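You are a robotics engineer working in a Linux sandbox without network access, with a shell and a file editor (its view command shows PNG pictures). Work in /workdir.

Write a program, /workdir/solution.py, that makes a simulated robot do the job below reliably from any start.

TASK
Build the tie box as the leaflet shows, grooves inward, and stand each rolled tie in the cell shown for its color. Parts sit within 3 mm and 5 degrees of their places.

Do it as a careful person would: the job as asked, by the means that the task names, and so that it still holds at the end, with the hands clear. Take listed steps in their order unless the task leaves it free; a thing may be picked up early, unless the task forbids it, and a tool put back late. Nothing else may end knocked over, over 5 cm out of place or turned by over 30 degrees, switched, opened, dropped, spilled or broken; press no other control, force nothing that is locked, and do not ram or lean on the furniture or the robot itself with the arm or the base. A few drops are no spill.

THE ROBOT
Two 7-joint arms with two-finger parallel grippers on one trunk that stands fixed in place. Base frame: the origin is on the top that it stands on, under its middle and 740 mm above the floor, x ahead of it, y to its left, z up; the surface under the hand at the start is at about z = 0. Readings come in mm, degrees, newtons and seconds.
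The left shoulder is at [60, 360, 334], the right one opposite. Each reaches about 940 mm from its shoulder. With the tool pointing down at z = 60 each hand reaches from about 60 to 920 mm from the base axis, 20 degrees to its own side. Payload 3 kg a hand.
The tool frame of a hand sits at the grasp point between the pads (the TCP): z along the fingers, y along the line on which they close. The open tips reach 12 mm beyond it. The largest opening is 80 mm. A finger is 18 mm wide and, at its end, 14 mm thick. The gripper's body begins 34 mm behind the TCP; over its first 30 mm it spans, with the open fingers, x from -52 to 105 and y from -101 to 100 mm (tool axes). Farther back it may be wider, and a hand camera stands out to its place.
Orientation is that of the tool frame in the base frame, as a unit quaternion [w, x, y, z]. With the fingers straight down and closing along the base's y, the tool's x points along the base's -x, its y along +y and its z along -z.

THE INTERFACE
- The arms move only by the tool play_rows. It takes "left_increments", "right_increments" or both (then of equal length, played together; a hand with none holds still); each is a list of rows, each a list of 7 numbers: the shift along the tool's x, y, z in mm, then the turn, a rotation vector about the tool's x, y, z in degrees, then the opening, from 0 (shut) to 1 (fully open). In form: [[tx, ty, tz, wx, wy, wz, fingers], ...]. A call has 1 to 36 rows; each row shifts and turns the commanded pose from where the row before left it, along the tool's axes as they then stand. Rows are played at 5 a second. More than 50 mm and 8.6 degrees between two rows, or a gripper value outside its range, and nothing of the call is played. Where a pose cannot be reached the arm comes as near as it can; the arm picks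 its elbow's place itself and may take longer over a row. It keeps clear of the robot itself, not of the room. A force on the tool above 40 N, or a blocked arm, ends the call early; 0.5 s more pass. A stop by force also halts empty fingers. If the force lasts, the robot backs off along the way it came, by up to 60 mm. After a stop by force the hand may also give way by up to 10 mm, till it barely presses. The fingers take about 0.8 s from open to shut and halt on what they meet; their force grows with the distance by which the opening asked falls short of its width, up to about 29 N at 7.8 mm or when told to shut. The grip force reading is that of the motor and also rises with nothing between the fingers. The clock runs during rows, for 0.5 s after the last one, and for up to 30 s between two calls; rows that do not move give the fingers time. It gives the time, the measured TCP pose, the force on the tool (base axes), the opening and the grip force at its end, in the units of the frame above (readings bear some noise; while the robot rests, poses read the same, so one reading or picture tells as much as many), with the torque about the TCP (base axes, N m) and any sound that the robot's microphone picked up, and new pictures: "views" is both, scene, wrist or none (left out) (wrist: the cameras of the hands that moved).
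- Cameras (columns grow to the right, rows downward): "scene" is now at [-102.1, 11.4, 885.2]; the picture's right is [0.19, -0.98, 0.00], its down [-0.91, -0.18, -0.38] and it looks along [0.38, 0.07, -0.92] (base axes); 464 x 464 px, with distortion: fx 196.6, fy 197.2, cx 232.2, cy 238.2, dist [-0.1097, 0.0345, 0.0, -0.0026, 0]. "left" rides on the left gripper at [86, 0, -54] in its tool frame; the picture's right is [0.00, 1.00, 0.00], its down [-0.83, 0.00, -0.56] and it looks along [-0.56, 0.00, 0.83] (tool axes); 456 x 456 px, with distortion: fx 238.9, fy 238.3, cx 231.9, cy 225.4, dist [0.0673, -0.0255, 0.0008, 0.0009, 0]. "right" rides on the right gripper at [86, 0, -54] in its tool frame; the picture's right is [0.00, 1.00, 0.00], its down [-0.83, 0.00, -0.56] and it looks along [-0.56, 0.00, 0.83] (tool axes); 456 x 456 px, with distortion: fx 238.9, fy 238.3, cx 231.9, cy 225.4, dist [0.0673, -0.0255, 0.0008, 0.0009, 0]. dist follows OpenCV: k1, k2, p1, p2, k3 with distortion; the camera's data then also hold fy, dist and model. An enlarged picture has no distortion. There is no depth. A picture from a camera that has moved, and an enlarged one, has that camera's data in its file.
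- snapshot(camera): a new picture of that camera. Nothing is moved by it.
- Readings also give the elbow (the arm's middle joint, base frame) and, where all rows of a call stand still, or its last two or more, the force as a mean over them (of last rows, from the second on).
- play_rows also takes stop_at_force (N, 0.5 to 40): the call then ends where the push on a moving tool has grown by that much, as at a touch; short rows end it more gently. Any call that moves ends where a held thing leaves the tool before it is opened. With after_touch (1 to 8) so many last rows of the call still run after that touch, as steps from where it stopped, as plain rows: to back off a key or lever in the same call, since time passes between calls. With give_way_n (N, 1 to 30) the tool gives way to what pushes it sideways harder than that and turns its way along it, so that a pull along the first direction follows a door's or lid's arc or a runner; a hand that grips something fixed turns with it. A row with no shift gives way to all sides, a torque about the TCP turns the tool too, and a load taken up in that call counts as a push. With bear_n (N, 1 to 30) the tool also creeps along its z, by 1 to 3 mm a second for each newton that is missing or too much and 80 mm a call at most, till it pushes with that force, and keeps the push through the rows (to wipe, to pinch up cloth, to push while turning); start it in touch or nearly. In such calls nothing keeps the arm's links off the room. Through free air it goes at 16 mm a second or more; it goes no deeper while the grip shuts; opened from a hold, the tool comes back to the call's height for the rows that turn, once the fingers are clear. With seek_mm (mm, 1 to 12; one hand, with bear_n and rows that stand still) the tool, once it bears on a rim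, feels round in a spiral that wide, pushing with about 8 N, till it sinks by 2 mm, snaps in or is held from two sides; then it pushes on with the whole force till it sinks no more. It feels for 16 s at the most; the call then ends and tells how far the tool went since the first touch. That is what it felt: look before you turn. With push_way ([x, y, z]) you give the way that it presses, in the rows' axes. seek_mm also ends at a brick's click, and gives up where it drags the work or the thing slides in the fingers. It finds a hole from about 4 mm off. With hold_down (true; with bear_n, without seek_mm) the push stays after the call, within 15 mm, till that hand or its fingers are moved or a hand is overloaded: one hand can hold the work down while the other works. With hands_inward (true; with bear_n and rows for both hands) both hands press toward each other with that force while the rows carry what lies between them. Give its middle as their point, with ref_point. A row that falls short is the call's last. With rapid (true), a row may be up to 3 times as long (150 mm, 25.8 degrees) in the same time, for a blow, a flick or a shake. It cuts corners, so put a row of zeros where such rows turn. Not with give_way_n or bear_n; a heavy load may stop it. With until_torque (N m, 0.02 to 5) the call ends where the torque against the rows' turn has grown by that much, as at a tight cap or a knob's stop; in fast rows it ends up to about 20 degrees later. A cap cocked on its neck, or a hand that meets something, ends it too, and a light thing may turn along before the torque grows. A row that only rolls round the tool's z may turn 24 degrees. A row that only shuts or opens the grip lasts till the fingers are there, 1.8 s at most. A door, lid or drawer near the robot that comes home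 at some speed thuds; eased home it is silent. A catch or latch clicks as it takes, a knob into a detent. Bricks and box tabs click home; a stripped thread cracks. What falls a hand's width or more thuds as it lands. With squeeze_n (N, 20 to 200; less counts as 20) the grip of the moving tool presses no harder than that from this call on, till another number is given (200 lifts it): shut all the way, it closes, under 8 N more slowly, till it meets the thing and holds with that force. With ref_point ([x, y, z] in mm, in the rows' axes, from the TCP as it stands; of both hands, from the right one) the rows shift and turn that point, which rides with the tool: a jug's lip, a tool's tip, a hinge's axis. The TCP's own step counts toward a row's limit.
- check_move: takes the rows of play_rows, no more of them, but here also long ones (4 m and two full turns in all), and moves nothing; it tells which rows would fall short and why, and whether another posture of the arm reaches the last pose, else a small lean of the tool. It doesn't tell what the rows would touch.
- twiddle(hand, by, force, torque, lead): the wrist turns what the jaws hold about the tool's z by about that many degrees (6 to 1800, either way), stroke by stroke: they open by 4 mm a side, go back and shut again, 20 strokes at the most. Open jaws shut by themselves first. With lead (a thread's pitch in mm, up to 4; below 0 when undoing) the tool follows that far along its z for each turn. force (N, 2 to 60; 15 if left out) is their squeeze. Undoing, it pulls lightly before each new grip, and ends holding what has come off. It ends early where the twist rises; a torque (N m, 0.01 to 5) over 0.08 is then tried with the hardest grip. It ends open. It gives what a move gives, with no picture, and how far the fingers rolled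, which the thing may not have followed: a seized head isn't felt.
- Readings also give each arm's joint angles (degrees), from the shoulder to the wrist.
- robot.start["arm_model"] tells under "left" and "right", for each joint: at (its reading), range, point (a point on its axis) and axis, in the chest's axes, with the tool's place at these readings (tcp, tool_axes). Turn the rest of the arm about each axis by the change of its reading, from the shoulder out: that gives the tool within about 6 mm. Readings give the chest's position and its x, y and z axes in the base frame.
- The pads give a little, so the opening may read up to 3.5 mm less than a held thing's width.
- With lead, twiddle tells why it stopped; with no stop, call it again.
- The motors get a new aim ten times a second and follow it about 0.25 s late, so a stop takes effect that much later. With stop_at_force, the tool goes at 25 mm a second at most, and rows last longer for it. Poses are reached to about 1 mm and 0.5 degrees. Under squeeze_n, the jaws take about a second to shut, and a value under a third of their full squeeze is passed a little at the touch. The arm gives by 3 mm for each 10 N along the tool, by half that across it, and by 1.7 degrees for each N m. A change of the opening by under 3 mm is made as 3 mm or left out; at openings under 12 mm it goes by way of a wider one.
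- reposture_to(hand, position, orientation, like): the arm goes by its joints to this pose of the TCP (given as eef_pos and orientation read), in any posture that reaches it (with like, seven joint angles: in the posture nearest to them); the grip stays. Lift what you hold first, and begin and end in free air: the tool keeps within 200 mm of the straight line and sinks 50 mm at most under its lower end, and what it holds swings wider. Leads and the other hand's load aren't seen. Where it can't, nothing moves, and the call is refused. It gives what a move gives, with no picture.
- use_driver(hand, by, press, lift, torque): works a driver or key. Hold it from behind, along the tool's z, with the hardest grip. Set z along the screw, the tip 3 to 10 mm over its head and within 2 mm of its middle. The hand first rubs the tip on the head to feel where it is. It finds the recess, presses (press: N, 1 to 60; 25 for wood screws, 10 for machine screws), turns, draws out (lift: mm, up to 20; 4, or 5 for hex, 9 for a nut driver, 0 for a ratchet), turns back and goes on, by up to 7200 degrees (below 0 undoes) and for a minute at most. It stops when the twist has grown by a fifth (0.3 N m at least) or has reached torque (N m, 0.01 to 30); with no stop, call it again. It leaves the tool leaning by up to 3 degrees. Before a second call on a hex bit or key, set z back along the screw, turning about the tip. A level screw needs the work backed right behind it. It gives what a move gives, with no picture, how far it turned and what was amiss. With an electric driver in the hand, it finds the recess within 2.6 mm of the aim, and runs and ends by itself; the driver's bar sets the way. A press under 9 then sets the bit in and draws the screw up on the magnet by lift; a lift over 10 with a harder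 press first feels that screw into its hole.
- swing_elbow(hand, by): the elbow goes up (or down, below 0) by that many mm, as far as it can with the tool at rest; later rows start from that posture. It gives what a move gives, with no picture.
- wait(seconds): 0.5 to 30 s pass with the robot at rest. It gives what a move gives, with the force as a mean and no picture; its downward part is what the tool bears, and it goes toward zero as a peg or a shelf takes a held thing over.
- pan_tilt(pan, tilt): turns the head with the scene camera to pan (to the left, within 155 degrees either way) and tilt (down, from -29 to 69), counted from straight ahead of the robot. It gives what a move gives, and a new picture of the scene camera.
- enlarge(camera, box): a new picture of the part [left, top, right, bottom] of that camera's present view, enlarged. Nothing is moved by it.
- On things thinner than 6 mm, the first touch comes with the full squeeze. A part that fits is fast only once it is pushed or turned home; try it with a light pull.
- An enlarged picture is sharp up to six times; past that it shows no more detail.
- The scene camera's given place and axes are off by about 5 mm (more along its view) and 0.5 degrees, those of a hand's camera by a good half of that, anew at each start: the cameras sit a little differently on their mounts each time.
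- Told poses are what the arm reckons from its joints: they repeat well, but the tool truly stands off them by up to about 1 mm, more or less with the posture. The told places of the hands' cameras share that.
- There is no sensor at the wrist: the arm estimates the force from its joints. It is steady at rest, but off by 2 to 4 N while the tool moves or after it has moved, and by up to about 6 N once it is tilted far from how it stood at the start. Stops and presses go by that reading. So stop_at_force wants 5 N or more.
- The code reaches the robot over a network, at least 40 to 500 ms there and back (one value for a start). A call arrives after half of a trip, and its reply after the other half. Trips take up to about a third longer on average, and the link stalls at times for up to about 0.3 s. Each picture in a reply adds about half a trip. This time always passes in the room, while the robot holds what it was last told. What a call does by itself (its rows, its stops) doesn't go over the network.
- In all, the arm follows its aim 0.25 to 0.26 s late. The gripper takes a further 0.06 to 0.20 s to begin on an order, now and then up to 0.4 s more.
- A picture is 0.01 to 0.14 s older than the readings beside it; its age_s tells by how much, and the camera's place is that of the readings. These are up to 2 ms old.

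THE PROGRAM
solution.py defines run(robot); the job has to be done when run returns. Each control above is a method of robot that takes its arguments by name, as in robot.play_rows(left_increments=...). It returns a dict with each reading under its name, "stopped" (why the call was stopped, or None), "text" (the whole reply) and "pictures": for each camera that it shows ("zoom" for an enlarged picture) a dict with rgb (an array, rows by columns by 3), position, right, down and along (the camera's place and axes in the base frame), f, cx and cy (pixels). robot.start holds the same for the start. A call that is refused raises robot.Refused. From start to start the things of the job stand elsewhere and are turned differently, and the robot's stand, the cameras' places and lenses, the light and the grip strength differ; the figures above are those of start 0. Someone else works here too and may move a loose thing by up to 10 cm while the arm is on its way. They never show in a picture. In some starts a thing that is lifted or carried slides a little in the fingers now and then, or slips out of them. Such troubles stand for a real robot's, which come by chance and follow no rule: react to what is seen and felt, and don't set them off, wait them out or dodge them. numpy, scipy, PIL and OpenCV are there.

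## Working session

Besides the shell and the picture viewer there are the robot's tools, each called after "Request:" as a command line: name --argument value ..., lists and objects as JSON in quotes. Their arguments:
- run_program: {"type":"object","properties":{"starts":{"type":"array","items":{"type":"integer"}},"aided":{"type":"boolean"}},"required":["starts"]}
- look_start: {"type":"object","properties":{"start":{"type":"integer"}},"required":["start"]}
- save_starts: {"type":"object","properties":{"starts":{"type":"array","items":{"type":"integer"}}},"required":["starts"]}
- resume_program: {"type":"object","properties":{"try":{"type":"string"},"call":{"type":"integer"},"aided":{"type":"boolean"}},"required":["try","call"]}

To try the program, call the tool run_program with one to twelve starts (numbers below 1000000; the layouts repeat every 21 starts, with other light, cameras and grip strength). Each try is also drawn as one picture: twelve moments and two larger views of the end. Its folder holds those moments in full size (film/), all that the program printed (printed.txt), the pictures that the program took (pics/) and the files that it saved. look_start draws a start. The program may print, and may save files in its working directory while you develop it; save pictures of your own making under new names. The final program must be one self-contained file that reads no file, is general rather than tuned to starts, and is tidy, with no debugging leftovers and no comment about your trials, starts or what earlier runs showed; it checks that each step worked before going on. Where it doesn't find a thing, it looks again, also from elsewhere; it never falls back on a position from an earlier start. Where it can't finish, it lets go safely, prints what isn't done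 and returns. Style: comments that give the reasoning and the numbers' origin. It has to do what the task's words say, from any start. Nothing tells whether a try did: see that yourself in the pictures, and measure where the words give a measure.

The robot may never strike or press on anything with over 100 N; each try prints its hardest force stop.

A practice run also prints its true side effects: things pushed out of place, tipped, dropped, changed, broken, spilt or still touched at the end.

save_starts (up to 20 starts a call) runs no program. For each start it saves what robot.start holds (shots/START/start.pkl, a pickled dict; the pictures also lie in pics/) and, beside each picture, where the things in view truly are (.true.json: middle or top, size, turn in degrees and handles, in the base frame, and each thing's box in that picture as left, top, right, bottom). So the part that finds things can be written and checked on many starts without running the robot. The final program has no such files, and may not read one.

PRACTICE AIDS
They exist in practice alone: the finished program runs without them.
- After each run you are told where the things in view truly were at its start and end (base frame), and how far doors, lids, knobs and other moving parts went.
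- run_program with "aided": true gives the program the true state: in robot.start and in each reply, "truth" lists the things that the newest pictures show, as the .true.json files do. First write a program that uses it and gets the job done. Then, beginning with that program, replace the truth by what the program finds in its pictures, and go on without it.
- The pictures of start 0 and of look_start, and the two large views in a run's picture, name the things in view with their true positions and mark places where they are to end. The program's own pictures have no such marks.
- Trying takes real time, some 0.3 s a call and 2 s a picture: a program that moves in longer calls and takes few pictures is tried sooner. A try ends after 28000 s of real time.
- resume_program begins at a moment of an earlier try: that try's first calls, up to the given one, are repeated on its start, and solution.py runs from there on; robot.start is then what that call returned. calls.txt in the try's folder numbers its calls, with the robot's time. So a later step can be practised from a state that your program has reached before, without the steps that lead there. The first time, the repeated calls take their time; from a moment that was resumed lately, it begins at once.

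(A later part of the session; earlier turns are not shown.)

```bash
cd /workdir && cat src/c_hand.py src/d_things.py
```

```text
# ---------------------------------------------------------------------------------------------- cameras and hands

class Picture:
    """An undistorted picture with the pose of the camera that took it."""

    def __init__(self, data, correction=np.eye(4)):
        self.rgb = np.asarray(data['rgb'], np.float32)
        self.f, self.centre = data['f'], np.array([data['cx'], data['cy']])
        self.told = frame(data['position'], Rotation.from_matrix(np.c_[data['right'], data['down'], data['along']]).as_matrix())
        self.pose = self.told @ correction
        self.gradients = None
        self.spheres, self.screens = np.zeros((0, 4)), []    # what of the robot was in view

    @property
    def eye(self):
        return self.pose[:3, 3]

    def pixels(self, points):
        p = (points - self.eye) @ self.pose[:3, :3]
        return self.centre + self.f * p[..., :2] / np.maximum(p[..., 2:], 1)

    def on_level(self, pixels, z):
        """The points at height z that the pixels show."""
        xy = (np.asarray(pixels, float) - self.centre) / self.f
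        rays = xy @ self.pose[:3, :2].T + self.pose[:3, 2]
        return self.eye + rays * (z - self.eye[2]) / np.minimum(rays[..., 2:], -1e-3)

    def inside(self, pixels, border=2):
        return ((pixels > border) & (pixels < np.array(self.rgb.shape[1::-1]) - 1 - border)).all(-1)

    @staticmethod
    def sample(image, pixels):
        """The image's values at an array of pixels of any shape."""
        count = pixels.size // 2
        rows = np.resize(pixels.astype(np.float32), (count // 1024 + 1, 1024, 2))    # remap takes no longer rows
        values = cv2.remap(image, rows, None, cv2.INTER_LINEAR, borderMode=cv2.BORDER_REPLICATE)
        return values.reshape(-1, *image.shape[2:])[:count].reshape(pixels.shape[:-1] + image.shape[2:])


class Camera:
    """Takes enlarged pictures, which are sharper than the whole view and free of distortion."""

    def __init__(self, robot, name):
        self.robot, self.name = robot, name
        self.view = Picture(robot.start['pictures'][name])
        self.lens = robot.start['pictures'][name].get('dist', np.zeros(5))
        self.correction = np.eye(4)    # from the told pose of the camera to its true one

    def shoot(self, points=None, told=None):
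        """A picture of the smallest square that holds the points; `told` is the camera's pose if it has moved."""
        size = len(self.view.rgb)
        low, side = np.zeros(2), size
        if told is not None:
            self.view.told = told
        if points is not None:
            self.view.pose = self.view.told @ self.correction
            xy = np.clip((self.view.pixels(np.asarray(points, float)) - self.view.centre) / self.view.f, -1.3, 1.3)
            r2 = (xy ** 2).sum(-1, keepdims=True)
            uv = np.clip(self.view.centre + self.view.f * xy * (1 + self.lens[0] * r2 + self.lens[1] * r2 ** 2), 0, size)
            side = np.clip(np.ptp(uv, axis=0).max() + 6, size / 6, size)    # nothing is gained beyond six times
            low = np.clip((uv.min(0) + uv.max(0) - side) / 2, 0, size - side)
        box = [int(v) for v in (*low, *(np.floor(low) + int(side)))]
        return Picture(self.robot.enlarge(camera=self.name, box=box)['pictures']['zoom'], self.correction)


class Hand:
    """One arm with its gripper and camera.  Keeps track of the commanded pose, from which all rows count."""

    def __init__(self, robot, name):
        self.robot, self.name = robot, name
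        self.arm = Arm(name, robot.start)
        self.camera = Camera(robot, name)
        self.read(robot.start)
        self.aim, self.opening, self.posture = self.pose, 80, None
        self.mount, self.mounts = inv(self.pose) @ self.camera.view.told, []
        self.held, self.in_hand = None, None    # the thing in the jaws and its pose in the tool frame
        # At rest the arm stands folded and high, turned away from the middle as far as the side wall allows.
        self.rest = np.array([-35 if name == 'left' else -5, -36, 0, 135, 0, 80, 0.])

    def read(self, reply):
        w, *xyz = reply[self.name + '_orientation']
        self.pose = frame(reply[self.name + '_eef_pos'], Rotation.from_quat([*xyz, w]).as_matrix())
        self.q = np.array(reply[self.name + '_joint angles'])
        self.width = reply[self.name + '_width']
        self.force = np.array(reply[self.name + '_wrist_force'])
        self.stopped, self.text = reply['stopped'], reply['text']

    def spheres(self, q):
        hand = hand_spheres(self.width)
        return np.vstack([np.c_[self.arm.link_centres(q), LINK_RADII], np.c_[apply(self.arm.tool(q), hand[:, :3]), hand[:, 3]]])

    def shoot(self, points=None):
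        """A picture.  It tells the camera's axes more finely than the readings tell the tool's, so they are taken over."""
        picture = self.camera.shoot(points, self.pose @ self.mount)
        if len(self.mounts) < 5:
            self.mounts.append(difference(self.mount, inv(self.pose) @ picture.told))
            self.mount = self.mount @ motion(self.mounts[-1] / len(self.mounts))
        self.pose = picture.told @ inv(self.mount)
        return picture

    def rows(self, poses, step):
        """Rows that lead in straight lines through the poses, at most `step` mm each."""
        rows, at = [], self.aim
        for goal in poses:
            v, start = difference(at, goal), at
            count = int(max(norm(v[:3]) / step, norm(v[3:]) / min(8, step / 3))) + 1
            for i in range(1, count + 1):
                to = start @ motion(v * i / count)
                rows.append([*map(float, difference(at, to)), self.opening / 80])
                at = to
        return rows

    def move(self, *poses, step=20, **options):
        """Goes through the poses; False if something stopped the hand or it fell short."""
        rows = self.rows(poses, step)
        self.aim, self.posture = poses[-1], None
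        for first in range(0, len(rows), 36):
            self.read(self.robot.play_rows(**{self.name + '_increments': rows[first:first + 36]}, **options))
            if self.stopped or 'short' in self.text:
                self.aim = self.pose
                return False
        return True

    def grip(self, opening):
        self.opening = float(np.clip(opening, 13, 80)) if opening else 0    # narrower ones go by way of a wide one
        self.move(self.aim, self.aim)

    def reposture(self, q, depth=0):
        """Turns the joints evenly to q, in parts short enough for the robot to take the direct way."""
        self.posture = None
        for part in np.linspace(self.q, q, int(np.abs(q - self.q).max() / (70, 22)[depth]) + 2)[1:]:
            T = self.arm.tool(part)
            x, y, z, w = Rotation.from_matrix(T[:3, :3]).as_quat()
            try:
                self.read(self.robot.reposture_to(hand=self.name, position=T[:3, 3].tolist(),
                                                  orientation=[float(v) for v in (w, x, y, z)], like=part.tolist()))
            except self.robot.Refused as refusal:
                if depth == 1:
                    self.arm.refused = np.vstack([self.arm.refused, part])
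                    raise Trouble(f'the {self.name} arm cannot go there: {refusal}') from None
                self.reposture(part, depth + 1)
            self.aim = self.pose if self.stopped else T
            if self.stopped:
                raise Trouble(f'the {self.name} arm was stopped: {self.stopped}')

    def settle(self):
        """Lets the arm come to rest, since a picture is older than the pose that is told with it."""
        self.read(self.robot.wait(seconds=.7))


# ---------------------------------------------------------------------------------------------- the things

def loop(points):
    """The edges of a closed polygon."""
    points = np.asarray(points, float)
    return np.stack([points, np.roll(points, -1, 0)], 1)


def prism(outline, axis, low, high):
    """The edges of an outline that is drawn out along an axis."""
    ends = [np.insert(np.array(outline, float), axis, at, 1) for at in (low, high)]
    return np.vstack([loop(ends[0]), loop(ends[1]), np.stack(ends, 1)])


def rectangle(half_x, half_y, notches=(), depth=0):
    """A rectangle round the origin, with notches 6 mm wide in its +y side."""
    cuts = [(x + dx, half_y - dy) for x in sorted(notches, reverse=True) for dx, dy in ((3, 0), (3, depth), (-3, depth), (-3, 0))]
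    return np.array([(-half_x, -half_y), (half_x, -half_y), (half_x, half_y), *cuts, (-half_x, half_y)], float)


def flat(outline, z):
    return loop(np.insert(np.array(outline, float), 2, z, 1))


def circle(radius, count=24):
    return radius * rot(2, np.arange(count) * 360 / count)[:, :2, 0]


def lattice(xs, ys, zs):
    return np.array(list(itertools.product(xs, ys, zs)), float)


class Shape:
    """What a kind of thing looks like, in its own frame: z up from the middle of its foot.

    hull: the solids that a hand must avoid.  blocks: finer ones that tell which of its own edges are hidden.
    marks: (colour, weight, points); points in it should show its colour, those round it (weight < 0) should not.
    """

    def __init__(self, hull, edges, marks=(), blocks=None, turns=(0,)):
        self.hull, self.edges, self.marks, self.blocks, self.turns = hull, edges, marks, blocks or hull, turns
        self.half = hull[0].half
        self.height = 2 * self.half[2]
        self.size = norm(edges[..., :2]).max()


def board(length, thickness, height, colour, edges):
    along = np.linspace(-length / 2 + 5, length / 2 - 5, 12)
    marks = [(colour, 1, lattice(along, [0], [height - 4])), (colour, -.3, lattice([-length / 2 - 12, length / 2 + 12], [0], [height - 4]))]
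    return Shape([block((-length / 2, length / 2), (-thickness / 2, thickness / 2), (0, height))], edges, marks)


def wall(length, grooves):
    return board(length, 9, 50, 'red wood', prism(rectangle(length / 2, 4.5, grooves, 3), 2, 0, 50))


def divider(length, slots, way):
    """Its slots reach half way through, from the top (way 1) or from below (way -1)."""
    return board(length, 5, 46, 'pale wood', prism(rectangle(length / 2, 23, slots, 23) * (1, way) + (0, 23), 1, -2.5, 2.5))


def cylinder(radius, height, marks):
    return Shape([block((-radius, radius), (-radius, radius), (0, height), radius)],
                 np.vstack([flat(circle(radius), 0), flat(circle(radius), height)]), marks)


def core(radius, zs):
    return np.array([(x, y, z) for x, y in [(0, 0), *circle(radius, 8)] for z in zs])


def ring(outline, zs):
    return np.array([(x, y, z) for x, y in outline for z in zs])


# The kit's sizes, measured in close pictures.  Every groove, slot and socket is 1 mm wider than what goes into it.
FLOOR = 18                   # top of the base
PEG = np.array([108.5, 73])  # the pegs stand at the four mirror images of this point; the walls run between them
PITCH = 71                   # from one cell to the next
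PEGS = lattice((-1, 1), (-1, 1), [0])[:, :2] * PEG
PLATE = lattice(range(-28, 29, 4), [-87], [FLOOR + 1])    # the brass plate marks the front

POST = Shape(
    [block((-12, 12), (-12, 12), (0, 60))],
    prism([(-12, -12), (12, -12), (12, -5), (6, -5), (6, 5), (12, 5), (12, 12), (5, 12), (5, 6), (-5, 6), (-5, 12), (-12, 12)], 2, 0, 60),
    [('post', 1, core(7, (6, 30, 54))), ('post', -.7, ring(circle(28, 12), (6, 54)))],
    [block(xs, ys, (0, 60)) for xs, ys in (((-12, 6), (-12, 6)), ((-12, 12), (-12, -5)), ((-12, -5), (-12, 12)), ((5, 12), (5, 12)))])
BOARDS = {'long wall': wall(204, (-PITCH / 2, PITCH / 2)), 'short wall': wall(133, (0,)),
          'long divider': divider(213, (-PITCH / 2, PITCH / 2), 1), 'cross divider': divider(142, (0,), -1)}
TIES = {colour: cylinder(26, 75, [(colour, 1, core(18, (10, 40, 70))), (colour, -.7, ring(circle(40, 12), (10, 70)))])
        for colour in ('red', 'blue', 'yellow', 'green', 'purple', 'white')}
BASE = Shape(
    [block((-126.5, 126.5), (-91, 91), (0, FLOOR))] + [block((x - 4, x + 4), (y - 4, y + 4), (0, 32)) for x, y in PEGS],
    np.vstack([flat(rectangle(126.4, 90.8), FLOOR - .4), flat(rectangle(103, 67.5), FLOOR + 1)]),
    [('dark wood', .5, np.vstack([lattice(range(-90, 91, 12), (-76, 76), [FLOOR]), lattice((-119, -112, 112, 119), range(-56, 57, 12), [FLOOR])])),
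     ('felt', .5, lattice(range(-96, 97, 16), range(-60, 61, 15), [FLOOR])),
     ('dark wood', -.5, np.vstack([lattice(range(-120, 121, 12), (-104, -58, 58, 104), [FLOOR]), lattice((-140, -94, 94, 140), range(-56, 57, 12), [FLOOR])]))],
    turns=range(-180, 0, 4))

# The rack holds the boards side by side, 36 mm apart and 8 mm over the table.
RACKED = [(name, upright(0, 36 * (i - 3), 8)) for i, name in enumerate(
    ['cross divider'] * 2 + ['short wall'] * 2 + ['long divider'] + ['long wall'] * 2)]
RACK = Shape([block((-42, 42), (-131, 131), (0, 22))], np.vstack([apply(T, BOARDS[name].edges) for name, T in RACKED]),
             [(colour, weight / 7, apply(T, points)) for name, T in RACKED for colour, weight, points in BOARDS[name].marks],
             [BOARDS[name].hull[0].moved(T) for name, T in RACKED] + [block((-42, 42), (-131, 131), (0, 22))], range(-180, 180, 4))

# The leaflet is an A3 sheet that leans back by 30 degrees; SHEET leads from its frame to that of its face.
SHEET = frame((0, 0, 1), rot(0, 60))
LEAFLET = Shape(
    [block((-220, 220), (0, 305), (-6, 6)).moved(T @ SHEET) for T in (np.eye(4), upright(0, 300, 0, 180))],
    apply(SHEET, np.vstack([flat(rectangle(212, 149) + (0, 149), 0), flat(rectangle(48, 34.5) + (102, 45), 0)])),
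    [('white', 1, apply(SHEET, lattice((-200, -170, -30, 0, 30, 170, 200), (10, 40, 70), [0]))),
     ('white', -.6, lattice(range(-200, 201, 25), [-14], [0])), ('white', -.4, apply(SHEET, lattice((-228, 228), (10, 40, 70), [0])))],
    [block((-213, 213), (0, 300), (-6, 0)).moved(SHEET)], range(-130, -49, 4))
PLAN = SHEET @ frame((102, 45, 0))    # the view from above, drawn at a scale of 0.38
PLAN_SCALE = 0.38

# The spray can is no part of the job, but it is tall and as yellow as one of the ties.
CAN = cylinder(28, 210, [('yellow', .7, core(14, (15, 55, 95, 135))), ('teal', .6, core(14, (185,))),
                         ('yellow', -.3, ring(circle(48, 12), (15, 95)))])


class Thing:
    def __init__(self, name, shape, pose):
        self.name, self.shape, self.pose = name, shape, pose
        self.place = None     # once it is in the box: where it should be, in the base's frame
        self.seat = None      # and where it was seen to be
        self.blur = np.inf    # mm per pixel of the picture that gave the pose

    @property
    def solids(self):
        return [solid.moved(self.pose) for solid in self.shape.hull]

    def corners(self, margin=0):
        """The corners of a box round it, with a margin at the sides."""
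        points = self.shape.edges.reshape(-1, 3)
        return apply(self.pose, lattice(*np.c_[points.min(0) - (margin, margin, 0), points.max(0) + (margin, margin, 0)]))


def together(things, origin):
    """One shape for things that stand together, in the frame `origin`."""
    parts = [(thing.shape, inv(origin) @ thing.pose) for thing in things]
    return Shape([solid.moved(T) for shape, T in parts for solid in shape.hull],
                 np.vstack([apply(T, shape.edges) for shape, T in parts]),
                 [(colour, weight / len(parts), apply(T, points)) for shape, T in parts for colour, weight, points in shape.marks],
                 [solid.moved(T) for shape, T in parts for solid in shape.blocks], range(-180, 180, 4))
```

```bash
cd /workdir && cat src/e_vision.py src/f_plan.py
```

```text
# ---------------------------------------------------------------------------------------------- finding things by colour

# Colours as measured against the table top, which takes out each camera's cast and exposure:
# log(red / green), log(blue / green), the tolerance of these two, and the range of log(brightness).
COLOURS = {
    'table': (0, 0, .09, -1, .7), 'red': (1.15, .2, .42, -2, .5), 'blue': (-.25, .75, .3, -2, .5),
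    'yellow': (.33, -.95, .3, -1.2, .8), 'green': (-.6, -.3, .27, -2, .2), 'purple': (.52, .8, .27, -2, .5),
    'white': (.12, .1, .08, -.25, 1.2), 'felt': (.17, .02, .08, -.3, .6), 'post': (.38, -.36, .16, -1.3, .6),
    'dark wood': (.44, -.14, .17, -1.5, -.2), 'red wood': (.75, -.35, .24, -2.2, .1), 'pale wood': (.27, -.25, .13, -.9, .7),
    'teal': (-.7, .05, .3, -2, 0)}
CELL = 4    # of the grid on which things are searched; it covers the table
GRID = np.stack(np.meshgrid(np.arange(-140, 760, CELL), np.arange(-820, 900, CELL), indexing='ij'), -1).astype(float)


def tints(picture):
    """The picture in the terms of COLOURS."""
    log = np.log(cv2.GaussianBlur(picture.rgb, (0, 0), 1) + 3)
    tint = np.dstack([log[..., 0] - log[..., 1], log[..., 2] - log[..., 1], log.mean(-1)])
    pale_green = norm(tint[..., :2] - (-.14, -.16)) < .13
    return tint - (np.median(tint[pale_green], 0) if pale_green.mean() > .02 else (-.12, -.17, np.median(tint[..., 2])))


def likeness(tint, colour):
    red, blue, tolerance, dark, bright = COLOURS[colour]
    lit = np.clip(np.minimum(tint[..., 2] - dark, bright - tint[..., 2]) / .15 + .5, 0, 1)
    return (np.clip(2.5 - 1.5 * norm(tint[..., :2] - (red, blue)) / tolerance, 0, 1) * lit).astype(np.float32)


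def covered(picture, points, solids, grow):
    """Which points are hidden in the picture by the robot or by one of the solids."""
    rays = points - picture.eye
    hidden = np.zeros(len(points), bool)
    for solid in solids:
        hidden |= solid.hides(picture.eye, points, grow)
    for solid, margin in picture.screens:
        hidden |= solid.hides(picture.eye, points, margin)
    centres, lengths = picture.spheres[:, :3] - picture.eye, norm(rays)[:, None]
    along = np.clip(rays / lengths @ centres.T, 0, lengths)
    misses = norm(centres) ** 2 - 2 * along * (rays / lengths @ centres.T) + along ** 2
    return hidden | (misses < picture.spheres[:, 3] ** 2).any(1)


class Evidence:
    """Where on the table some pictures show which colour, leaving out the robot and the things already explained."""

    def __init__(self, pictures):
        self.pictures, self.tints = pictures, [tints(picture) for picture in pictures]
        pixels = lattice(*[np.arange(1.5, len(pictures[0].rgb) + 8, 4)] * 2, [0])[:, 1::-1]
        self.grounds = [picture.on_level(pixels, 0) for picture in pictures]
        self.hidden = [covered(picture, ground, [], 0) for picture, ground in zip(pictures, self.grounds)]

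    def explain(self, solids):
        for picture, ground, hidden in zip(self.pictures, self.grounds, self.hidden):
            for solid in solids:
                hidden |= solid.hides(picture.eye, ground, 4)

    def level(self, colour, z):
        """How much each cell of the grid, at height z, looks like the colour, and whether it is seen at all."""
        total = np.zeros(GRID.shape, np.float32)
        for picture, tint, hidden in zip(self.pictures, self.tints, self.hidden):
            side = round(len(hidden) ** .5)
            seen = cv2.resize(1 - hidden.reshape(side, side).astype(np.float32), None, fx=4, fy=4)[:len(tint), :len(tint)]
            corner = np.r_[GRID[0, 0], z] - picture.eye
            rays = picture.pose[:3, :3].T @ np.c_[(0, CELL, 0), (CELL, 0, 0), corner]
            lens = np.array([[picture.f, 0, picture.centre[0]], [0, picture.f, picture.centre[1]], [0, 0, 1]])
            warped = cv2.warpPerspective(np.dstack([likeness(tint, colour) * seen, seen]), lens @ rays, GRID.shape[1::-1],
                                         flags=cv2.INTER_LINEAR | cv2.WARP_INVERSE_MAP)
            total += warped * ((GRID - GRID[0, 0]) @ picture.pose[:2, 2] + corner @ picture.pose[:3, 2] > 0)[..., None]
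        return total[..., 0] / np.maximum(total[..., 1], 1), np.minimum(total[..., 1], 1)

    def best(self, shape, allowed=True, rest=np.eye(4), turns=None):
        """The score (1 at best) and the pose of the best match.  What is not seen counts a little for it."""
        layers = {}
        for colour, weight, points in shape.marks:
            for x, y, z in apply(rest, points):
                layers.setdefault((colour, round(z / 2) * 2), []).append((x, y, weight / len(points)))
        maps = {key: self.level(*key) for key in layers}
        maps = {key: like + .3 * (1 - seen) for key, (like, seen) in maps.items()}
        half = int(max(norm(np.array(points)[:, :2]).max() for points in layers.values()) / CELL) + 1
        found = []
        for turn in turns or shape.turns:
            score = 0
            for key, points in layers.items():
                kernel = np.zeros((2 * half + 1,) * 2, np.float32)
                cells = np.round(np.array(points)[:, :2] @ rot(2, turn)[:2, :2].T / CELL).astype(int) + half
                np.add.at(kernel, tuple(cells.T), np.array(points)[:, 2])
                score = score + cv2.filter2D(maps[key], -1, kernel, borderType=cv2.BORDER_REPLICATE)
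            score = np.where(allowed, cv2.GaussianBlur(score, (3, 3), 0), -1)
            at = np.unravel_index(score.argmax(), score.shape)
            found.append((float(score[at]), upright(*GRID[at], 0, turn) @ rest))
        return max(found, key=lambda match: match[0])


# ---------------------------------------------------------------------------------------------- measuring things by edges

def gradients(picture):
    """The colour gradients along the picture's columns and rows, and the least one that stands for an edge."""
    if picture.gradients is None:
        smooth = cv2.GaussianBlur(picture.rgb, (0, 0), .9)
        du, dv = (cv2.Sobel(smooth, -1, *order, scale=1 / 8) for order in ((1, 0), (0, 1)))
        grain = np.percentile(np.hypot(norm(du), norm(dv)), 30)
        picture.gradients = du, dv, 1.5 * grain + .008 * smooth.mean(-1)
    return picture.gradients


def visible_edges(picture, shape, pose, solids, spacing):
    """Points about `spacing` pixels apart on those edges that the picture should show, and their directions."""
    edges, eye = shape.edges, apply(inv(pose), picture.eye)
    if shape.hull[0].radius:    # a cylinder also has two lines of outline
        sides = shape.half[0] * np.array([-eye[1], eye[0]]) / norm(eye[:2]) * [[1], [-1]]
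        edges = np.vstack([edges, [[(x, y, 0), (x, y, shape.height)] for x, y in sides]])
    ends = picture.pixels(apply(pose, edges))
    counts = np.clip(norm(ends[:, 1] - ends[:, 0]) / spacing, 0, 200).round().astype(int)
    index = np.repeat(np.arange(len(edges)), counts)
    share = np.concatenate([(np.arange(count) + .5) / max(count, 1) for count in counts])
    ways = edges[index, 1] - edges[index, 0]
    points = edges[index, 0] + share[:, None] * ways
    placed = apply(pose, points)
    keep = picture.inside(picture.pixels(placed), 4) & ((placed - picture.eye) @ picture.pose[:3, 2] > 15)
    for solid in shape.blocks:
        keep &= ~solid.hides(eye, points, -2.5 if solid.radius else -.3)
    keep[keep] = ~covered(picture, placed[keep], solids, .7)
    return points[keep], ways[keep] / norm(ways[keep])[:, None]


def normals_of(picture, pose, points, ways):
    pixels = picture.pixels(apply(pose, points))
    along = picture.pixels(apply(pose, points + ways)) - pixels
    return pixels, along[:, ::-1] * (-1, 1) / (norm(along)[:, None] + 1e-9)


def search(picture, shape, pose, ranges, solids):
    """Tries a grid of shifts and turns within `ranges`, then finer ones, for the pose whose edges lie best on
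    the picture's.  Returns the length of edge that agrees, in pixels, and that pose."""
    du, dv, floor = gradients(picture)
    uu, vv, uv = (du * du).sum(-1), (dv * dv).sum(-1), (du * dv).sum(-1)
    # Edges as vectors of twice their angle, so that they can be blurred; strong ones count no more than clear ones.
    field = np.dstack([uu - vv, 2 * uv]) / (uu + vv + (2.5 * floor) ** 2)[..., None]
    pixel = norm(apply(pose, (0, 0, shape.height / 2)) - picture.eye) / picture.f
    levers = np.r_[1, 1, 1, np.radians([max(shape.size, shape.height) * .7] * 2 + [shape.size * .7])]
    spans = np.array(ranges) * levers
    while True:
        step = max(spans.max() / (5 if (spans > 0).sum() < 4 else 3), .8 * pixel)
        points, ways = visible_edges(picture, shape, pose, solids, max(5, step / pixel))
        if len(points) < 6:
            return 0, pose
        moves = np.array(list(itertools.product(*[np.linspace(-s, s, 2 * int(np.ceil(s / step)) + 1) for s in spans]))) / levers
        turns = pose[:3, :3] @ Rotation.from_rotvec(moves[:, 3:], degrees=True).as_matrix()
        pixels = picture.pixels(points @ np.swapaxes(turns, 1, 2) + apply(pose, moves[:, None, :3]))
        x, y = normals_of(picture, pose, points, ways)[1].T
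        blurred = cv2.GaussianBlur(field, (0, 0), max(.6 * step / pixel, .6))
        scores = (picture.sample(blurred, pixels) * np.c_[x * x - y * y, 2 * x * y]).sum((1, 2))
        pose = pose @ motion(moves[scores.argmax()])
        if step <= 1.5 * pixel:
            return 5 * scores.max(), pose
        spans = np.minimum(spans, 1.5 * step)


def match_edges(picture, shape, pose, solids, reach):
    """For points on the model's edges, the nearest edge in the picture within `reach` pixels across them.

    Returns the points that have one, the normals, the edges' places along these, and how many points were tried.
    """
    points, ways = visible_edges(picture, shape, pose, solids, 4)
    if not len(points):
        return points, np.zeros((0, 2)), np.zeros(0), 0
    pixels, normals = normals_of(picture, pose, points, ways)
    du, dv, floor = gradients(picture)
    steps = np.arange(-reach - .5, reach + .6, .5)
    probes = pixels[:, None, None] + normals[:, None, None] * steps[:, None, None] + (normals[:, ::-1] * (-1, 1))[:, None, None] * [[-1.5], [0], [1.5]]
    across = norm((picture.sample(du, probes) * normals[:, 0, None, None, None] + picture.sample(dv, probes) * normals[:, 1, None, None, None]).mean(2))
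    across /= picture.sample(floor, pixels)[:, None]
    before, here, after = across[:, :-2], across[:, 1:-1], across[:, 2:]
    merit = np.where((here > before) & (here >= after) & (here > 1.3), np.sqrt(here) * np.exp(-(steps[1:-1] / reach) ** 2), 0)
    rows, best = np.arange(len(points)), merit.argmax(1)
    before, here, after = before[rows, best], here[rows, best], after[rows, best]
    offsets = steps[1:-1][best] + .25 * (before - after) / np.minimum(before - 2 * here + after, -1e-6)
    found = merit.max(1) > 0
    return points[found], normals[found], ((pixels * normals).sum(1) + offsets)[found], len(points)


def misfit(picture, pose, matches):
    points, normals, places, _ = matches
    return (picture.pixels(apply(pose, points)) * normals).sum(1) - places


def fit(pictures, shape, pose, spread, solids, prior=None):
    """Refines a nearly right pose.  `spread` tells how far it may be off `prior` along and about its own axes.

    Returns the pose, the share of its visible edges that lie on edges of the pictures, and their length in pixels.
    """
    prior, spread = pose if prior is None else prior, np.maximum(spread, 1e-3)
    for reach in 4, 3, 2:
        matches = [match_edges(picture, shape, pose, solids, reach) for picture in pictures]
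        for _ in range(3):
            errors = np.array([np.concatenate([misfit(picture, pose @ motion(v), m) for picture, m in zip(pictures, matches)])
                               for v in np.vstack([np.zeros(6), .01 * np.eye(6)])])
            J, weights = (errors[1:] - errors[0]) / .01, 1 / (1 + (errors[0] / (.25 * reach)) ** 2)
            pose = pose @ motion(np.linalg.solve(J * weights @ J.T + np.diag(spread ** -2.),
                                                 difference(pose, prior) / spread ** 2 - J * weights @ errors[0]))
    agreeing = (np.abs(errors[0]) < 1.2).sum()
    return pose, agreeing / max(sum(m[3] for m in matches), 1), 4 * agreeing


def calibrate(camera, pictures, base, solids, camera_spread, base_spread):
    """Finds how the camera truly sits, from pictures of the base, and corrects the base's pose with it."""
    matches = []
    for picture in pictures:
        pose = search(picture, BASE, base.pose, (16, 16, 0, 0, 0, 3), solids)[1]
        pose = fit([picture], BASE, pose, (9, 9, 6, 1, 1, 3), solids)[0]
        matches.append(match_edges(picture, BASE, pose, solids, 2))
    # Besides, each view may be off a little by itself, as the arm's told poses are.
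    spread = np.r_[camera_spread, base_spread, np.tile([.3] * 3 + [.06] * 3, len(pictures))]

    def errors(scaled):
        v = (scaled * spread).reshape(-1, 6)
        for picture, own in zip(pictures, v[2:]):
            picture.pose = picture.told @ motion(v[0] + own)
        pixels = np.concatenate([misfit(picture, base.pose @ motion(v[1]), m) for picture, m in zip(pictures, matches)])
        return np.r_[np.arcsinh(3 * pixels) / 3, scaled]

    result = least_squares(errors, np.zeros(len(spread)))
    if np.mean(np.abs(result.fun[:-len(spread)]) < .4) < .7 or min(len(m[0]) for m in matches) < 25:
        raise Trouble(f'the {camera.name} camera does not see the base clearly')
    v = (result.x * spread).reshape(-1, 6)
    camera.correction, base.pose = motion(v[0]), base.pose @ motion(v[1])
    for picture in pictures:
        picture.pose = picture.told @ camera.correction
    return result, v


# ---------------------------------------------------------------------------------------------- planning

def turned(T, angles):
    return [T @ upright(0, 0, 0, angle) for angle in angles]


def same_poses(shape, pose):
    """The poses in which the part looks and serves the same as in this one."""
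    if shape.hull[0].radius:
        return turned(pose, range(0, 360, 15))
    return turned(pose, (0, 180) if shape.half[1] < 3 else (0,))    # dividers have no inner side


def grips(shape):
    """Ways to hold a part, best first: (cost, pose of the tool in the part's frame).

    The hand may lean about the line on which it closes, so the pads still lie flat; that lets it reach beside
    the mast and close to its own shoulder.  At a positive lean the camera's side is the higher one.
    """
    found = []
    for lean in 0, 10, 20, 30, 40, 50, -10, -18:
        cost = abs(lean) * (.8 if lean > 0 else 1.5) + max(lean - 30, 0)
        height = shape.height - 9 + 6 * np.sin(np.radians(abs(lean)))
        if shape.hull[0].radius:
            places = [(0, 0, 0)]
        elif shape is POST:
            places = [(0, 0, yaw) for yaw in range(0, 360, 90)]
        else:
            # A board's end is measured best straight below the camera, and has to be in its view.
            below = (rot(1, lean) @ CAMERA)[0]
            ends = np.arange(86, 30, -14)
            places = [(.4 * abs(end - below) + .5 * max(abs(shape.half[0] - end) - 20, 0), side * (end - shape.half[0]), 90 - 90 * side)
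                      for end in np.r_[ends, ends[0] + 14] for side in (1, -1)
                      if (end * np.cos(np.radians(lean)) < CAMERA[0] + 1 if lean >= 0 else end < 80)]
        found += [(cost + more, frame((x, 0, height), rot(2, yaw) @ FINGERS_DOWN @ rot(1, lean))) for more, x, yaw in places]
    return sorted(found, key=lambda grip: grip[0])


def load_spheres(shape, pose):
    """Spheres that hold a part at that pose."""
    radius = max(13, shape.half[1] * 1.25)
    xs = np.linspace(-1, 1, int(shape.half[0] / 10) + 1) * (shape.half[0] - 8) if shape.half[0] > 30 else [0]
    centres = apply(pose, lattice(xs, [0], np.linspace(radius - 4, shape.height + 4 - radius, 3)))
    return np.c_[centres, np.full(len(centres), radius)]


class Move:
    """A plan to carry a part: the hand, its grip, the poses from and to, and the ways down to both."""

    def __init__(self, cost=np.inf, hand=None, grip=None, source=None, target=None, pick=None, place=None):
        self.cost, self.hand, self.grip, self.source, self.target = cost, hand, grip, source, target
        self.pick, self.place = pick, place


class Table:
    """What stands where, and how the arms can get at it."""

    def __init__(self, hands):
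        self.hands = hands
        self.things = []
        self.room = []    # the walls

    def other(self, hand):
        return self.hands[1 - self.hands.index(hand)]

    def solids(self, *but):
        return [solid for thing in self.things if thing not in but for solid in thing.solids]

    def space(self, hand, width, but=(), load=None, other=None):
        """The space for one arm while the other stands at rest, or as the spheres `other` tell."""
        idle = self.other(hand)
        top = block((-300, 1000), (-1000, 1000), (-50, 0))
        return Space(hand.arm, self.solids(*but) + [top], MAST + idle.arm.foot() + self.room,
                     idle.spheres(idle.rest) if other is None else other, width, load)

    def plan(self, thing, targets):
        """The best move of the thing to each of the targets."""
        shape, moves = thing.shape, [Move() for _ in targets]
        lift = shape.height + 14 if shape.half[0] > 30 else 55    # a board has to clear the tops of the others
        for hand in self.hands:
            taking = self.space(hand, 2 * shape.half[1] + open_by(shape), [thing])
            leaving = self.space(hand, 2 * shape.half[1] + LET_GO, [thing])

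            def best_way(space, pose, grip, lift):
                ways = []
                for same in same_poses(shape, pose):
                    ways.append((*space.way_down(same @ grip, lift), same))
                return min(ways, key=lambda way: way[0])

            for cost, grip in grips(shape):
                if cost + 5 >= max(move.cost for move in moves):
                    break
                pick = best_way(taking, thing.pose, grip, lift)
                for i, target in enumerate(targets):
                    if cost + pick[0] + 5 < moves[i].cost:
                        place = best_way(leaving, target, grip, 72 if shape.half[0] > 30 or shape.hull[0].radius else 55)
                        if cost + pick[0] + place[0] < moves[i].cost:
                            moves[i] = Move(cost + pick[0] + place[0], hand, grip, pick[3], place[3], pick[1:3], place[1:3])
        return moves


def open_by(shape):
    """How much wider than a part the jaws open to take it: the boards stand too close for more."""
    return 7 if shape.half[0] > 30 else 14


LET_GO = 6    # how much wider than a part they open to leave it
CAMERA = np.array([86., 0, -54])    # in the tool frame

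# The leaflet's steps 2 to 6: the places in the base's frame, all with the grooves inward.
STEPS = [
    ('corner post', [upright(x * PEG[0], y * PEG[1], FLOOR, yaw) for x, y, yaw in ((-1, -1, 0), (1, -1, 90), (1, 1, 180), (-1, 1, 270))]),
    ('long wall', [upright(0, -PEG[1], FLOOR, 0), upright(0, PEG[1], FLOOR, 180)]),
    ('short wall', [upright(PEG[0], 0, FLOOR, 90), upright(-PEG[0], 0, FLOOR, 270)]),
    ('long divider', [upright(0, 0, FLOOR)]),
    ('cross divider', [upright(x * PITCH / 2, 0, FLOOR, 90) for x in (-1, 1)])]
# Steps 7 and 8: the back row of cells, then the front row.
CELLS = [upright(x * PITCH, y * PITCH / 2, FLOOR) for y in (1, -1) for x in (-1, 0, 1)]
```

```bash
cd /workdir && cat src/g_look.py
```

```text
# ---------------------------------------------------------------------------------------------- looking about

LOOSE = {**{colour + ' tie': (shape, 1) for colour, shape in TIES.items()}, 'corner post': (POST, 4)}
# Where the scene camera cannot see: before the shoulders, round the mast and beside the arms' feet.
BLIND_SPOTS = [(190, -440), (100, 0), (200, 420), (0, -100), (0, 100), (60, -240), (60, 240), (200, -600), (480, -300), (400, 60)]


class Lookout(Table):
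    """Moves the arms about and keeps the poses of all things up to date."""

    def __init__(self, robot):
        super().__init__([Hand(robot, name) for name in ('left', 'right')])
        self.robot, self.scene = robot, Camera(robot, 'scene')
        self.base = self.rack = self.leaflet = None
        self.on_table = True

    def named(self, name):
        return [thing for thing in self.things if thing.name == name]

    def hiders(self, *but):
        return self.solids(*but) + [solid.moved(hand.pose @ hand.in_hand) for hand in self.hands
                                    if hand.held and hand.held not in but for solid in hand.held.shape.hull]

    def mask(self, picture, hand=None, tool=None):
        """Notes in the picture what parts of the robot may be in view."""
        picture.screens = [(solid, 6) for solid in MAST + self.hands[0].arm.foot() + self.hands[1].arm.foot()]
        picture.spheres = np.vstack([h.spheres(h.q)[:14 if h is hand else None] for h in self.hands]) + (0, 0, 0, 8)
        if hand:
            picture.screens += [(solid.moved(tool), 1.5) for solid in hand_blocks(hand.width)]
        return picture

    def shoot(self, hand=None, points=None):
        """A picture of the points by the hand's camera, or by the scene camera."""
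        picture = (hand or self.scene).shoot(points)
        return self.mask(picture, hand, hand and hand.pose)

    def share_seen(self, picture, points, *but):
        ahead = (points - picture.eye) @ picture.pose[:3, 2] > 15
        return np.mean(ahead & picture.inside(picture.pixels(points)) & ~covered(picture, points, self.hiders(*but), 0))

    def travel(self, hand, q):
        """Brings the arm to the posture q, after the other one has got out of the way."""
        for mover, goal in (self.other(hand), self.other(hand).rest), (hand, q):
            if mover.posture is not goal:
                idle = self.other(mover)
                load = mover.held and load_spheres(mover.held.shape, mover.in_hand)
                for posture in self.space(mover, mover.width, (), load, idle.spheres(idle.q)).route(mover.q, goal):
                    mover.reposture(posture)
                mover.posture = goal
                mover.settle()

    def viewpoints(self, hand, points, distance, but=()):
        """Postures from which the hand's camera sees the points, as (cost, posture, tool pose), best first."""
        space, found = self.space(hand, hand.width), []
        view = copy.copy(hand.camera.view)
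        # The fingers leave the view free from -9 to 51 degrees off the tool's z.
        centre = CAMERA + distance * rot(1, -21)[:, 2]
        for yaw, lean, roll in itertools.product(range(0, 360, 30), (21, 0, 45), (0, -25, 25)):
            R = rot(2, yaw) @ FINGERS_DOWN @ rot(1, lean) @ rot(0, roll)
            T = frame(points.mean(0) - R @ centre, R)
            if (lean == 21 or not roll) and space.hand_gap(T) > 35 and space.tool_spheres(T, False)[0][:, 2].min() > 125:
                view.pose = T @ hand.mount
                cost = 150 * (1 - self.share_seen(self.mask(view, hand, T), points, *but)) + .8 * np.hypot(lean - 21, roll)
                found += [(cost + more, q, T) for more, q in space.best_postures(T, 1, hand.q)]
        return sorted(found, key=lambda option: option[0])

    def go_and_see(self, points, distance, but=(), rank=0):
        """Brings the hand that sees the points best to its viewpoint, or to a later choice, and returns that hand."""
        options = [(cost + 25 * (self.other(hand).posture is not self.other(hand).rest), hand, q)
                   for hand in self.hands for cost, q, _ in self.viewpoints(hand, points, distance, but)[:12]]
        if not options:
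            raise Trouble('no camera gets a view')
        _, hand, q = sorted(options, key=lambda option: option[0])[3 * rank % len(options)]
        self.travel(hand, q)
        return hand

    def locate(self, picture, thing, reach, turns=(0,), turn=0):
        """Measures a thing that stands within `reach` mm and `turn` degrees of its pose, turned by one of `turns`."""
        shape, solids = thing.shape, self.hiders(thing)
        tries = sorted((search(picture, shape, pose, (reach, reach, 0, 0, 0, turn), solids) for pose in turned(thing.pose, turns)),
                       key=lambda found: -found[0])
        fits = [fit([picture], shape, pose, (5, 5, 0, 0, 0, turn), solids) for _, pose in tries[:4]]
        return max(fits, key=lambda result: result[1] * result[2])

    def take_stock(self, hand, pictures):
        """Checks the ties and posts that these pictures show, forgets those that are gone and finds missing ones."""
        evidence = Evidence(pictures)
        loose = [thing for thing in self.things if thing.name in LOOSE and thing.seat is None]
        evidence.explain(self.hiders(*loose))

        def sharpest(thing):
            shares = [self.share_seen(picture, apply(thing.pose, thing.shape.marks[0][2]), thing) for picture in pictures]
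            picture = pictures[int(np.argmax(shares))]
            return picture, max(shares), norm(thing.pose[:3, 3] - picture.eye) / picture.f

        def measure(thing, pose):
            if thing.shape is POST:    # its grooves show only in an enlargement
                thing.pose = pose
                picture = self.shoot(hand, thing.corners(16))
                thing.pose, share, _ = self.locate(picture, thing, 8, range(0, 360, 30), 15)
            else:
                thing.pose = pose
                thing.pose, share, _ = self.locate(sharpest(thing)[0], thing, 7)
            thing.blur = sharpest(thing)[2]
            return share

        for name, (shape, count) in LOOSE.items():
            for thing in self.named(name):
                _, share, blur = sharpest(thing)
                if thing in loose and share > .7 and blur < 2.5:
                    score, pose = evidence.best(shape, norm(GRID - thing.pose[:2, 3]) < 25)
                    if score < .35:
                        self.things.remove(thing)
                        continue
                    if blur < .5 * thing.blur or norm(pose[:2, 3] - thing.pose[:2, 3]) > 12:
                        measure(thing, pose)
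                evidence.explain(thing.solids)
            while len(self.named(name)) + sum(bool(h.held) and h.held.name == name for h in self.hands) < count:
                room = np.min([solid.distance(np.dstack([GRID, np.full(GRID.shape[:2], 10)])) for solid in self.solids()], 0)
                score, pose = evidence.best(shape, self.on_table & (room > shape.half[0] - 6))
                if score < .56:
                    break
                self.things.append(Thing(name, shape, pose))
                measure(self.things[-1], pose)
                evidence.explain(self.things[-1].solids)

    def missing(self):
        held = [hand.held.name for hand in self.hands if hand.held]
        return [name for name, (_, count) in LOOSE.items() if len(self.named(name)) + held.count(name) < count]

    def park(self):
        """Brings both arms to where they hide the least from the scene camera."""
        self.travel(self.hands[0], self.hands[1].rest)

    def overview(self):
        """Three enlargements of the scene camera that together show the table."""
        self.park()
        return [self.shoot(None, lattice((-60, 600), (y - 270, y + 270), (0, 75))) for y in (-380, 70, 500)]

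    def search_table(self):
        """Looks for missing ties and posts with the hands' cameras."""
        for rank in range(2):
            for x, y in BLIND_SPOTS:
                if self.missing():
                    hand = self.go_and_see(ring(circle(35, 8) + (x, y), [30]), 270, rank=rank)
                    self.take_stock(hand, [self.shoot(hand)])
        if self.missing():
            raise Trouble('cannot find: ' + ', '.join(self.missing()))

    def survey(self):
        """Finds the table's edges and everything on it, and calibrates the cameras."""
        for hand in self.hands:    # up and back, away from whatever may stand on the table
            x, y, z = hand.pose[:3, 3]
            hand.move(raised(hand.pose, 40), frame((min(x, x / 2 + 280), y, max(z, 390)), hand.pose[:3, :3]), step=45)
        self.park()
        evidence = Evidence([self.shoot()])
        green = cv2.blur(evidence.level('table', 0)[0], (9, 9)) > .8
        xs, ys = GRID[green.sum(1) > 25, 0, 0], GRID[0, green.sum(0) > 25, 1]
        self.on_table = ((GRID > (xs[0], ys[0])) & (GRID < (xs[-1], ys[-1]))).all(-1)
        # The table stands against the back wall and 200 mm from the wall on the right.
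        self.room = [block((xs[-1], 2000), (-2000, 2000), (-100, 1500)), block((-900, 2000), (-2000, ys[0] - 170), (-100, 1500))]
        score, pose = evidence.best(CAN, self.on_table)
        if score > .55:
            self.things.append(Thing('spray can', CAN, pose))

        tiles = self.overview()
        evidence = Evidence(tiles)
        for name, shape in ('leaflet', LEAFLET), ('base', BASE), ('rack', RACK):
            score, pose = evidence.best(shape, self.on_table)
            self.things.append(Thing(name, shape, pose))
            evidence.explain([solid.moved(pose) for solid in shape.blocks])
        self.leaflet, self.base, self.rack = self.things[-3:]
        self.things += [Thing(name, BOARDS[name], self.rack.pose @ T) for name, T in RACKED]

        for hand in self.hands:
            pictures, taken = [], []
            options = self.viewpoints(hand, apply(self.base.pose, ring(rectangle(104, 68), [FLOOR])), 250, [self.base])
            for _ in range(4):    # good views, as unlike each other as can be
                _, q, T = min(options, key=lambda o: o[0] + .2 * np.abs(o[1] - hand.q).max()
                              - 1.5 * min([60] + [norm(difference(t, o[2])[3:]) for t in taken]))
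                self.travel(hand, q)
                taken.append(T)
                pictures.append(self.shoot(hand, self.base.corners(25)))
            calibrate(hand.camera, pictures, self.base, self.solids(self.base), [3] * 3 + [.4] * 3, (15, 15, .3, .03, .03, 3))
        # Brass reflects less blue than the wood does on the far side.
        blues = [np.mean([picture.sample(tints(picture), picture.pixels(apply(pose, PLATE)))[:, 1] for picture in pictures])
                 for pose in turned(self.base.pose, (0, 180))]
        self.base.pose = turned(self.base.pose, (0, 180))[np.argmin(blues)]
        calibrate(self.scene, tiles[1:2], self.base, self.solids(self.base), [6] * 3 + [.6] * 3, [.01] * 6)

        hand = self.go_and_see(self.rack.corners(), 330, self.racked() + [self.rack])
        self.find_rack(self.shoot(hand, self.rack.corners(30)), 26, 6)
        self.take_stock(None, self.overview())
        self.search_table()

    def racked(self):
        return [thing for thing in self.things if thing.name in BOARDS and thing.seat is None
                and self.rack.solids[0].distance(thing.pose[:3, 3]) < 0]

    def find_rack(self, picture, reach, turn):
        boards = self.racked()
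        shape, solids = together(boards, self.rack.pose), self.hiders(*boards)
        pose = search(picture, shape, self.rack.pose, (reach, reach, 0, 0, 0, turn), solids)[1]
        pose, share, _ = fit([picture], shape, pose, (5, 5, 0, 0, 0, 2), solids)
        log('rack', share, difference(self.rack.pose, pose))  #D
        shift = pose @ inv(self.rack.pose)
        for thing in boards + [self.rack]:
            thing.pose = shift @ thing.pose

    def read_leaflet(self):
        """The colours that the leaflet's view from above shows in the cells."""
        spots = np.array([PLAN_SCALE * ring(circle(16, 12) + cell[:2, 3], [0]) for cell in CELLS])
        known = np.array([COLOURS[colour][:2] for colour in TIES])
        known -= known.mean(0)
        for attempt in range(4):
            plan = self.leaflet.pose @ PLAN
            hand = self.go_and_see(apply(plan, spots.mean(1)), 260, [self.leaflet], attempt - 1) if attempt else self.park()
            picture = self.shoot(hand, apply(plan, lattice((-130, 130), (-70, 70), [0])))
            solids = self.hiders(self.leaflet)
            pose = search(picture, LEAFLET, self.leaflet.pose, (20, 20, 0, 0, 0, 4), solids)[1]
            pose, share, _ = fit([picture], LEAFLET, pose, (8, 8, 6, 1, 1, 3), solids)
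            seen = np.median(picture.sample(tints(picture), picture.pixels(apply(pose @ PLAN, spots)))[..., :2], 1)
            seen -= seen.mean(0)    # print is paler than silk, so only the pattern of the colours is compared
            order = linear_sum_assignment(-seen @ known.T)[1]
            log('leaflet', share, (seen * known[order]).sum() / norm(seen.ravel()) / norm(known.ravel()), order, difference(self.leaflet.pose, pose))  #D
            if share > .6 and (seen * known[order]).sum() > .9 * norm(seen.ravel()) * norm(known.ravel()):
                return [list(TIES)[i] for i in order]
        raise Trouble('cannot read the leaflet')
```

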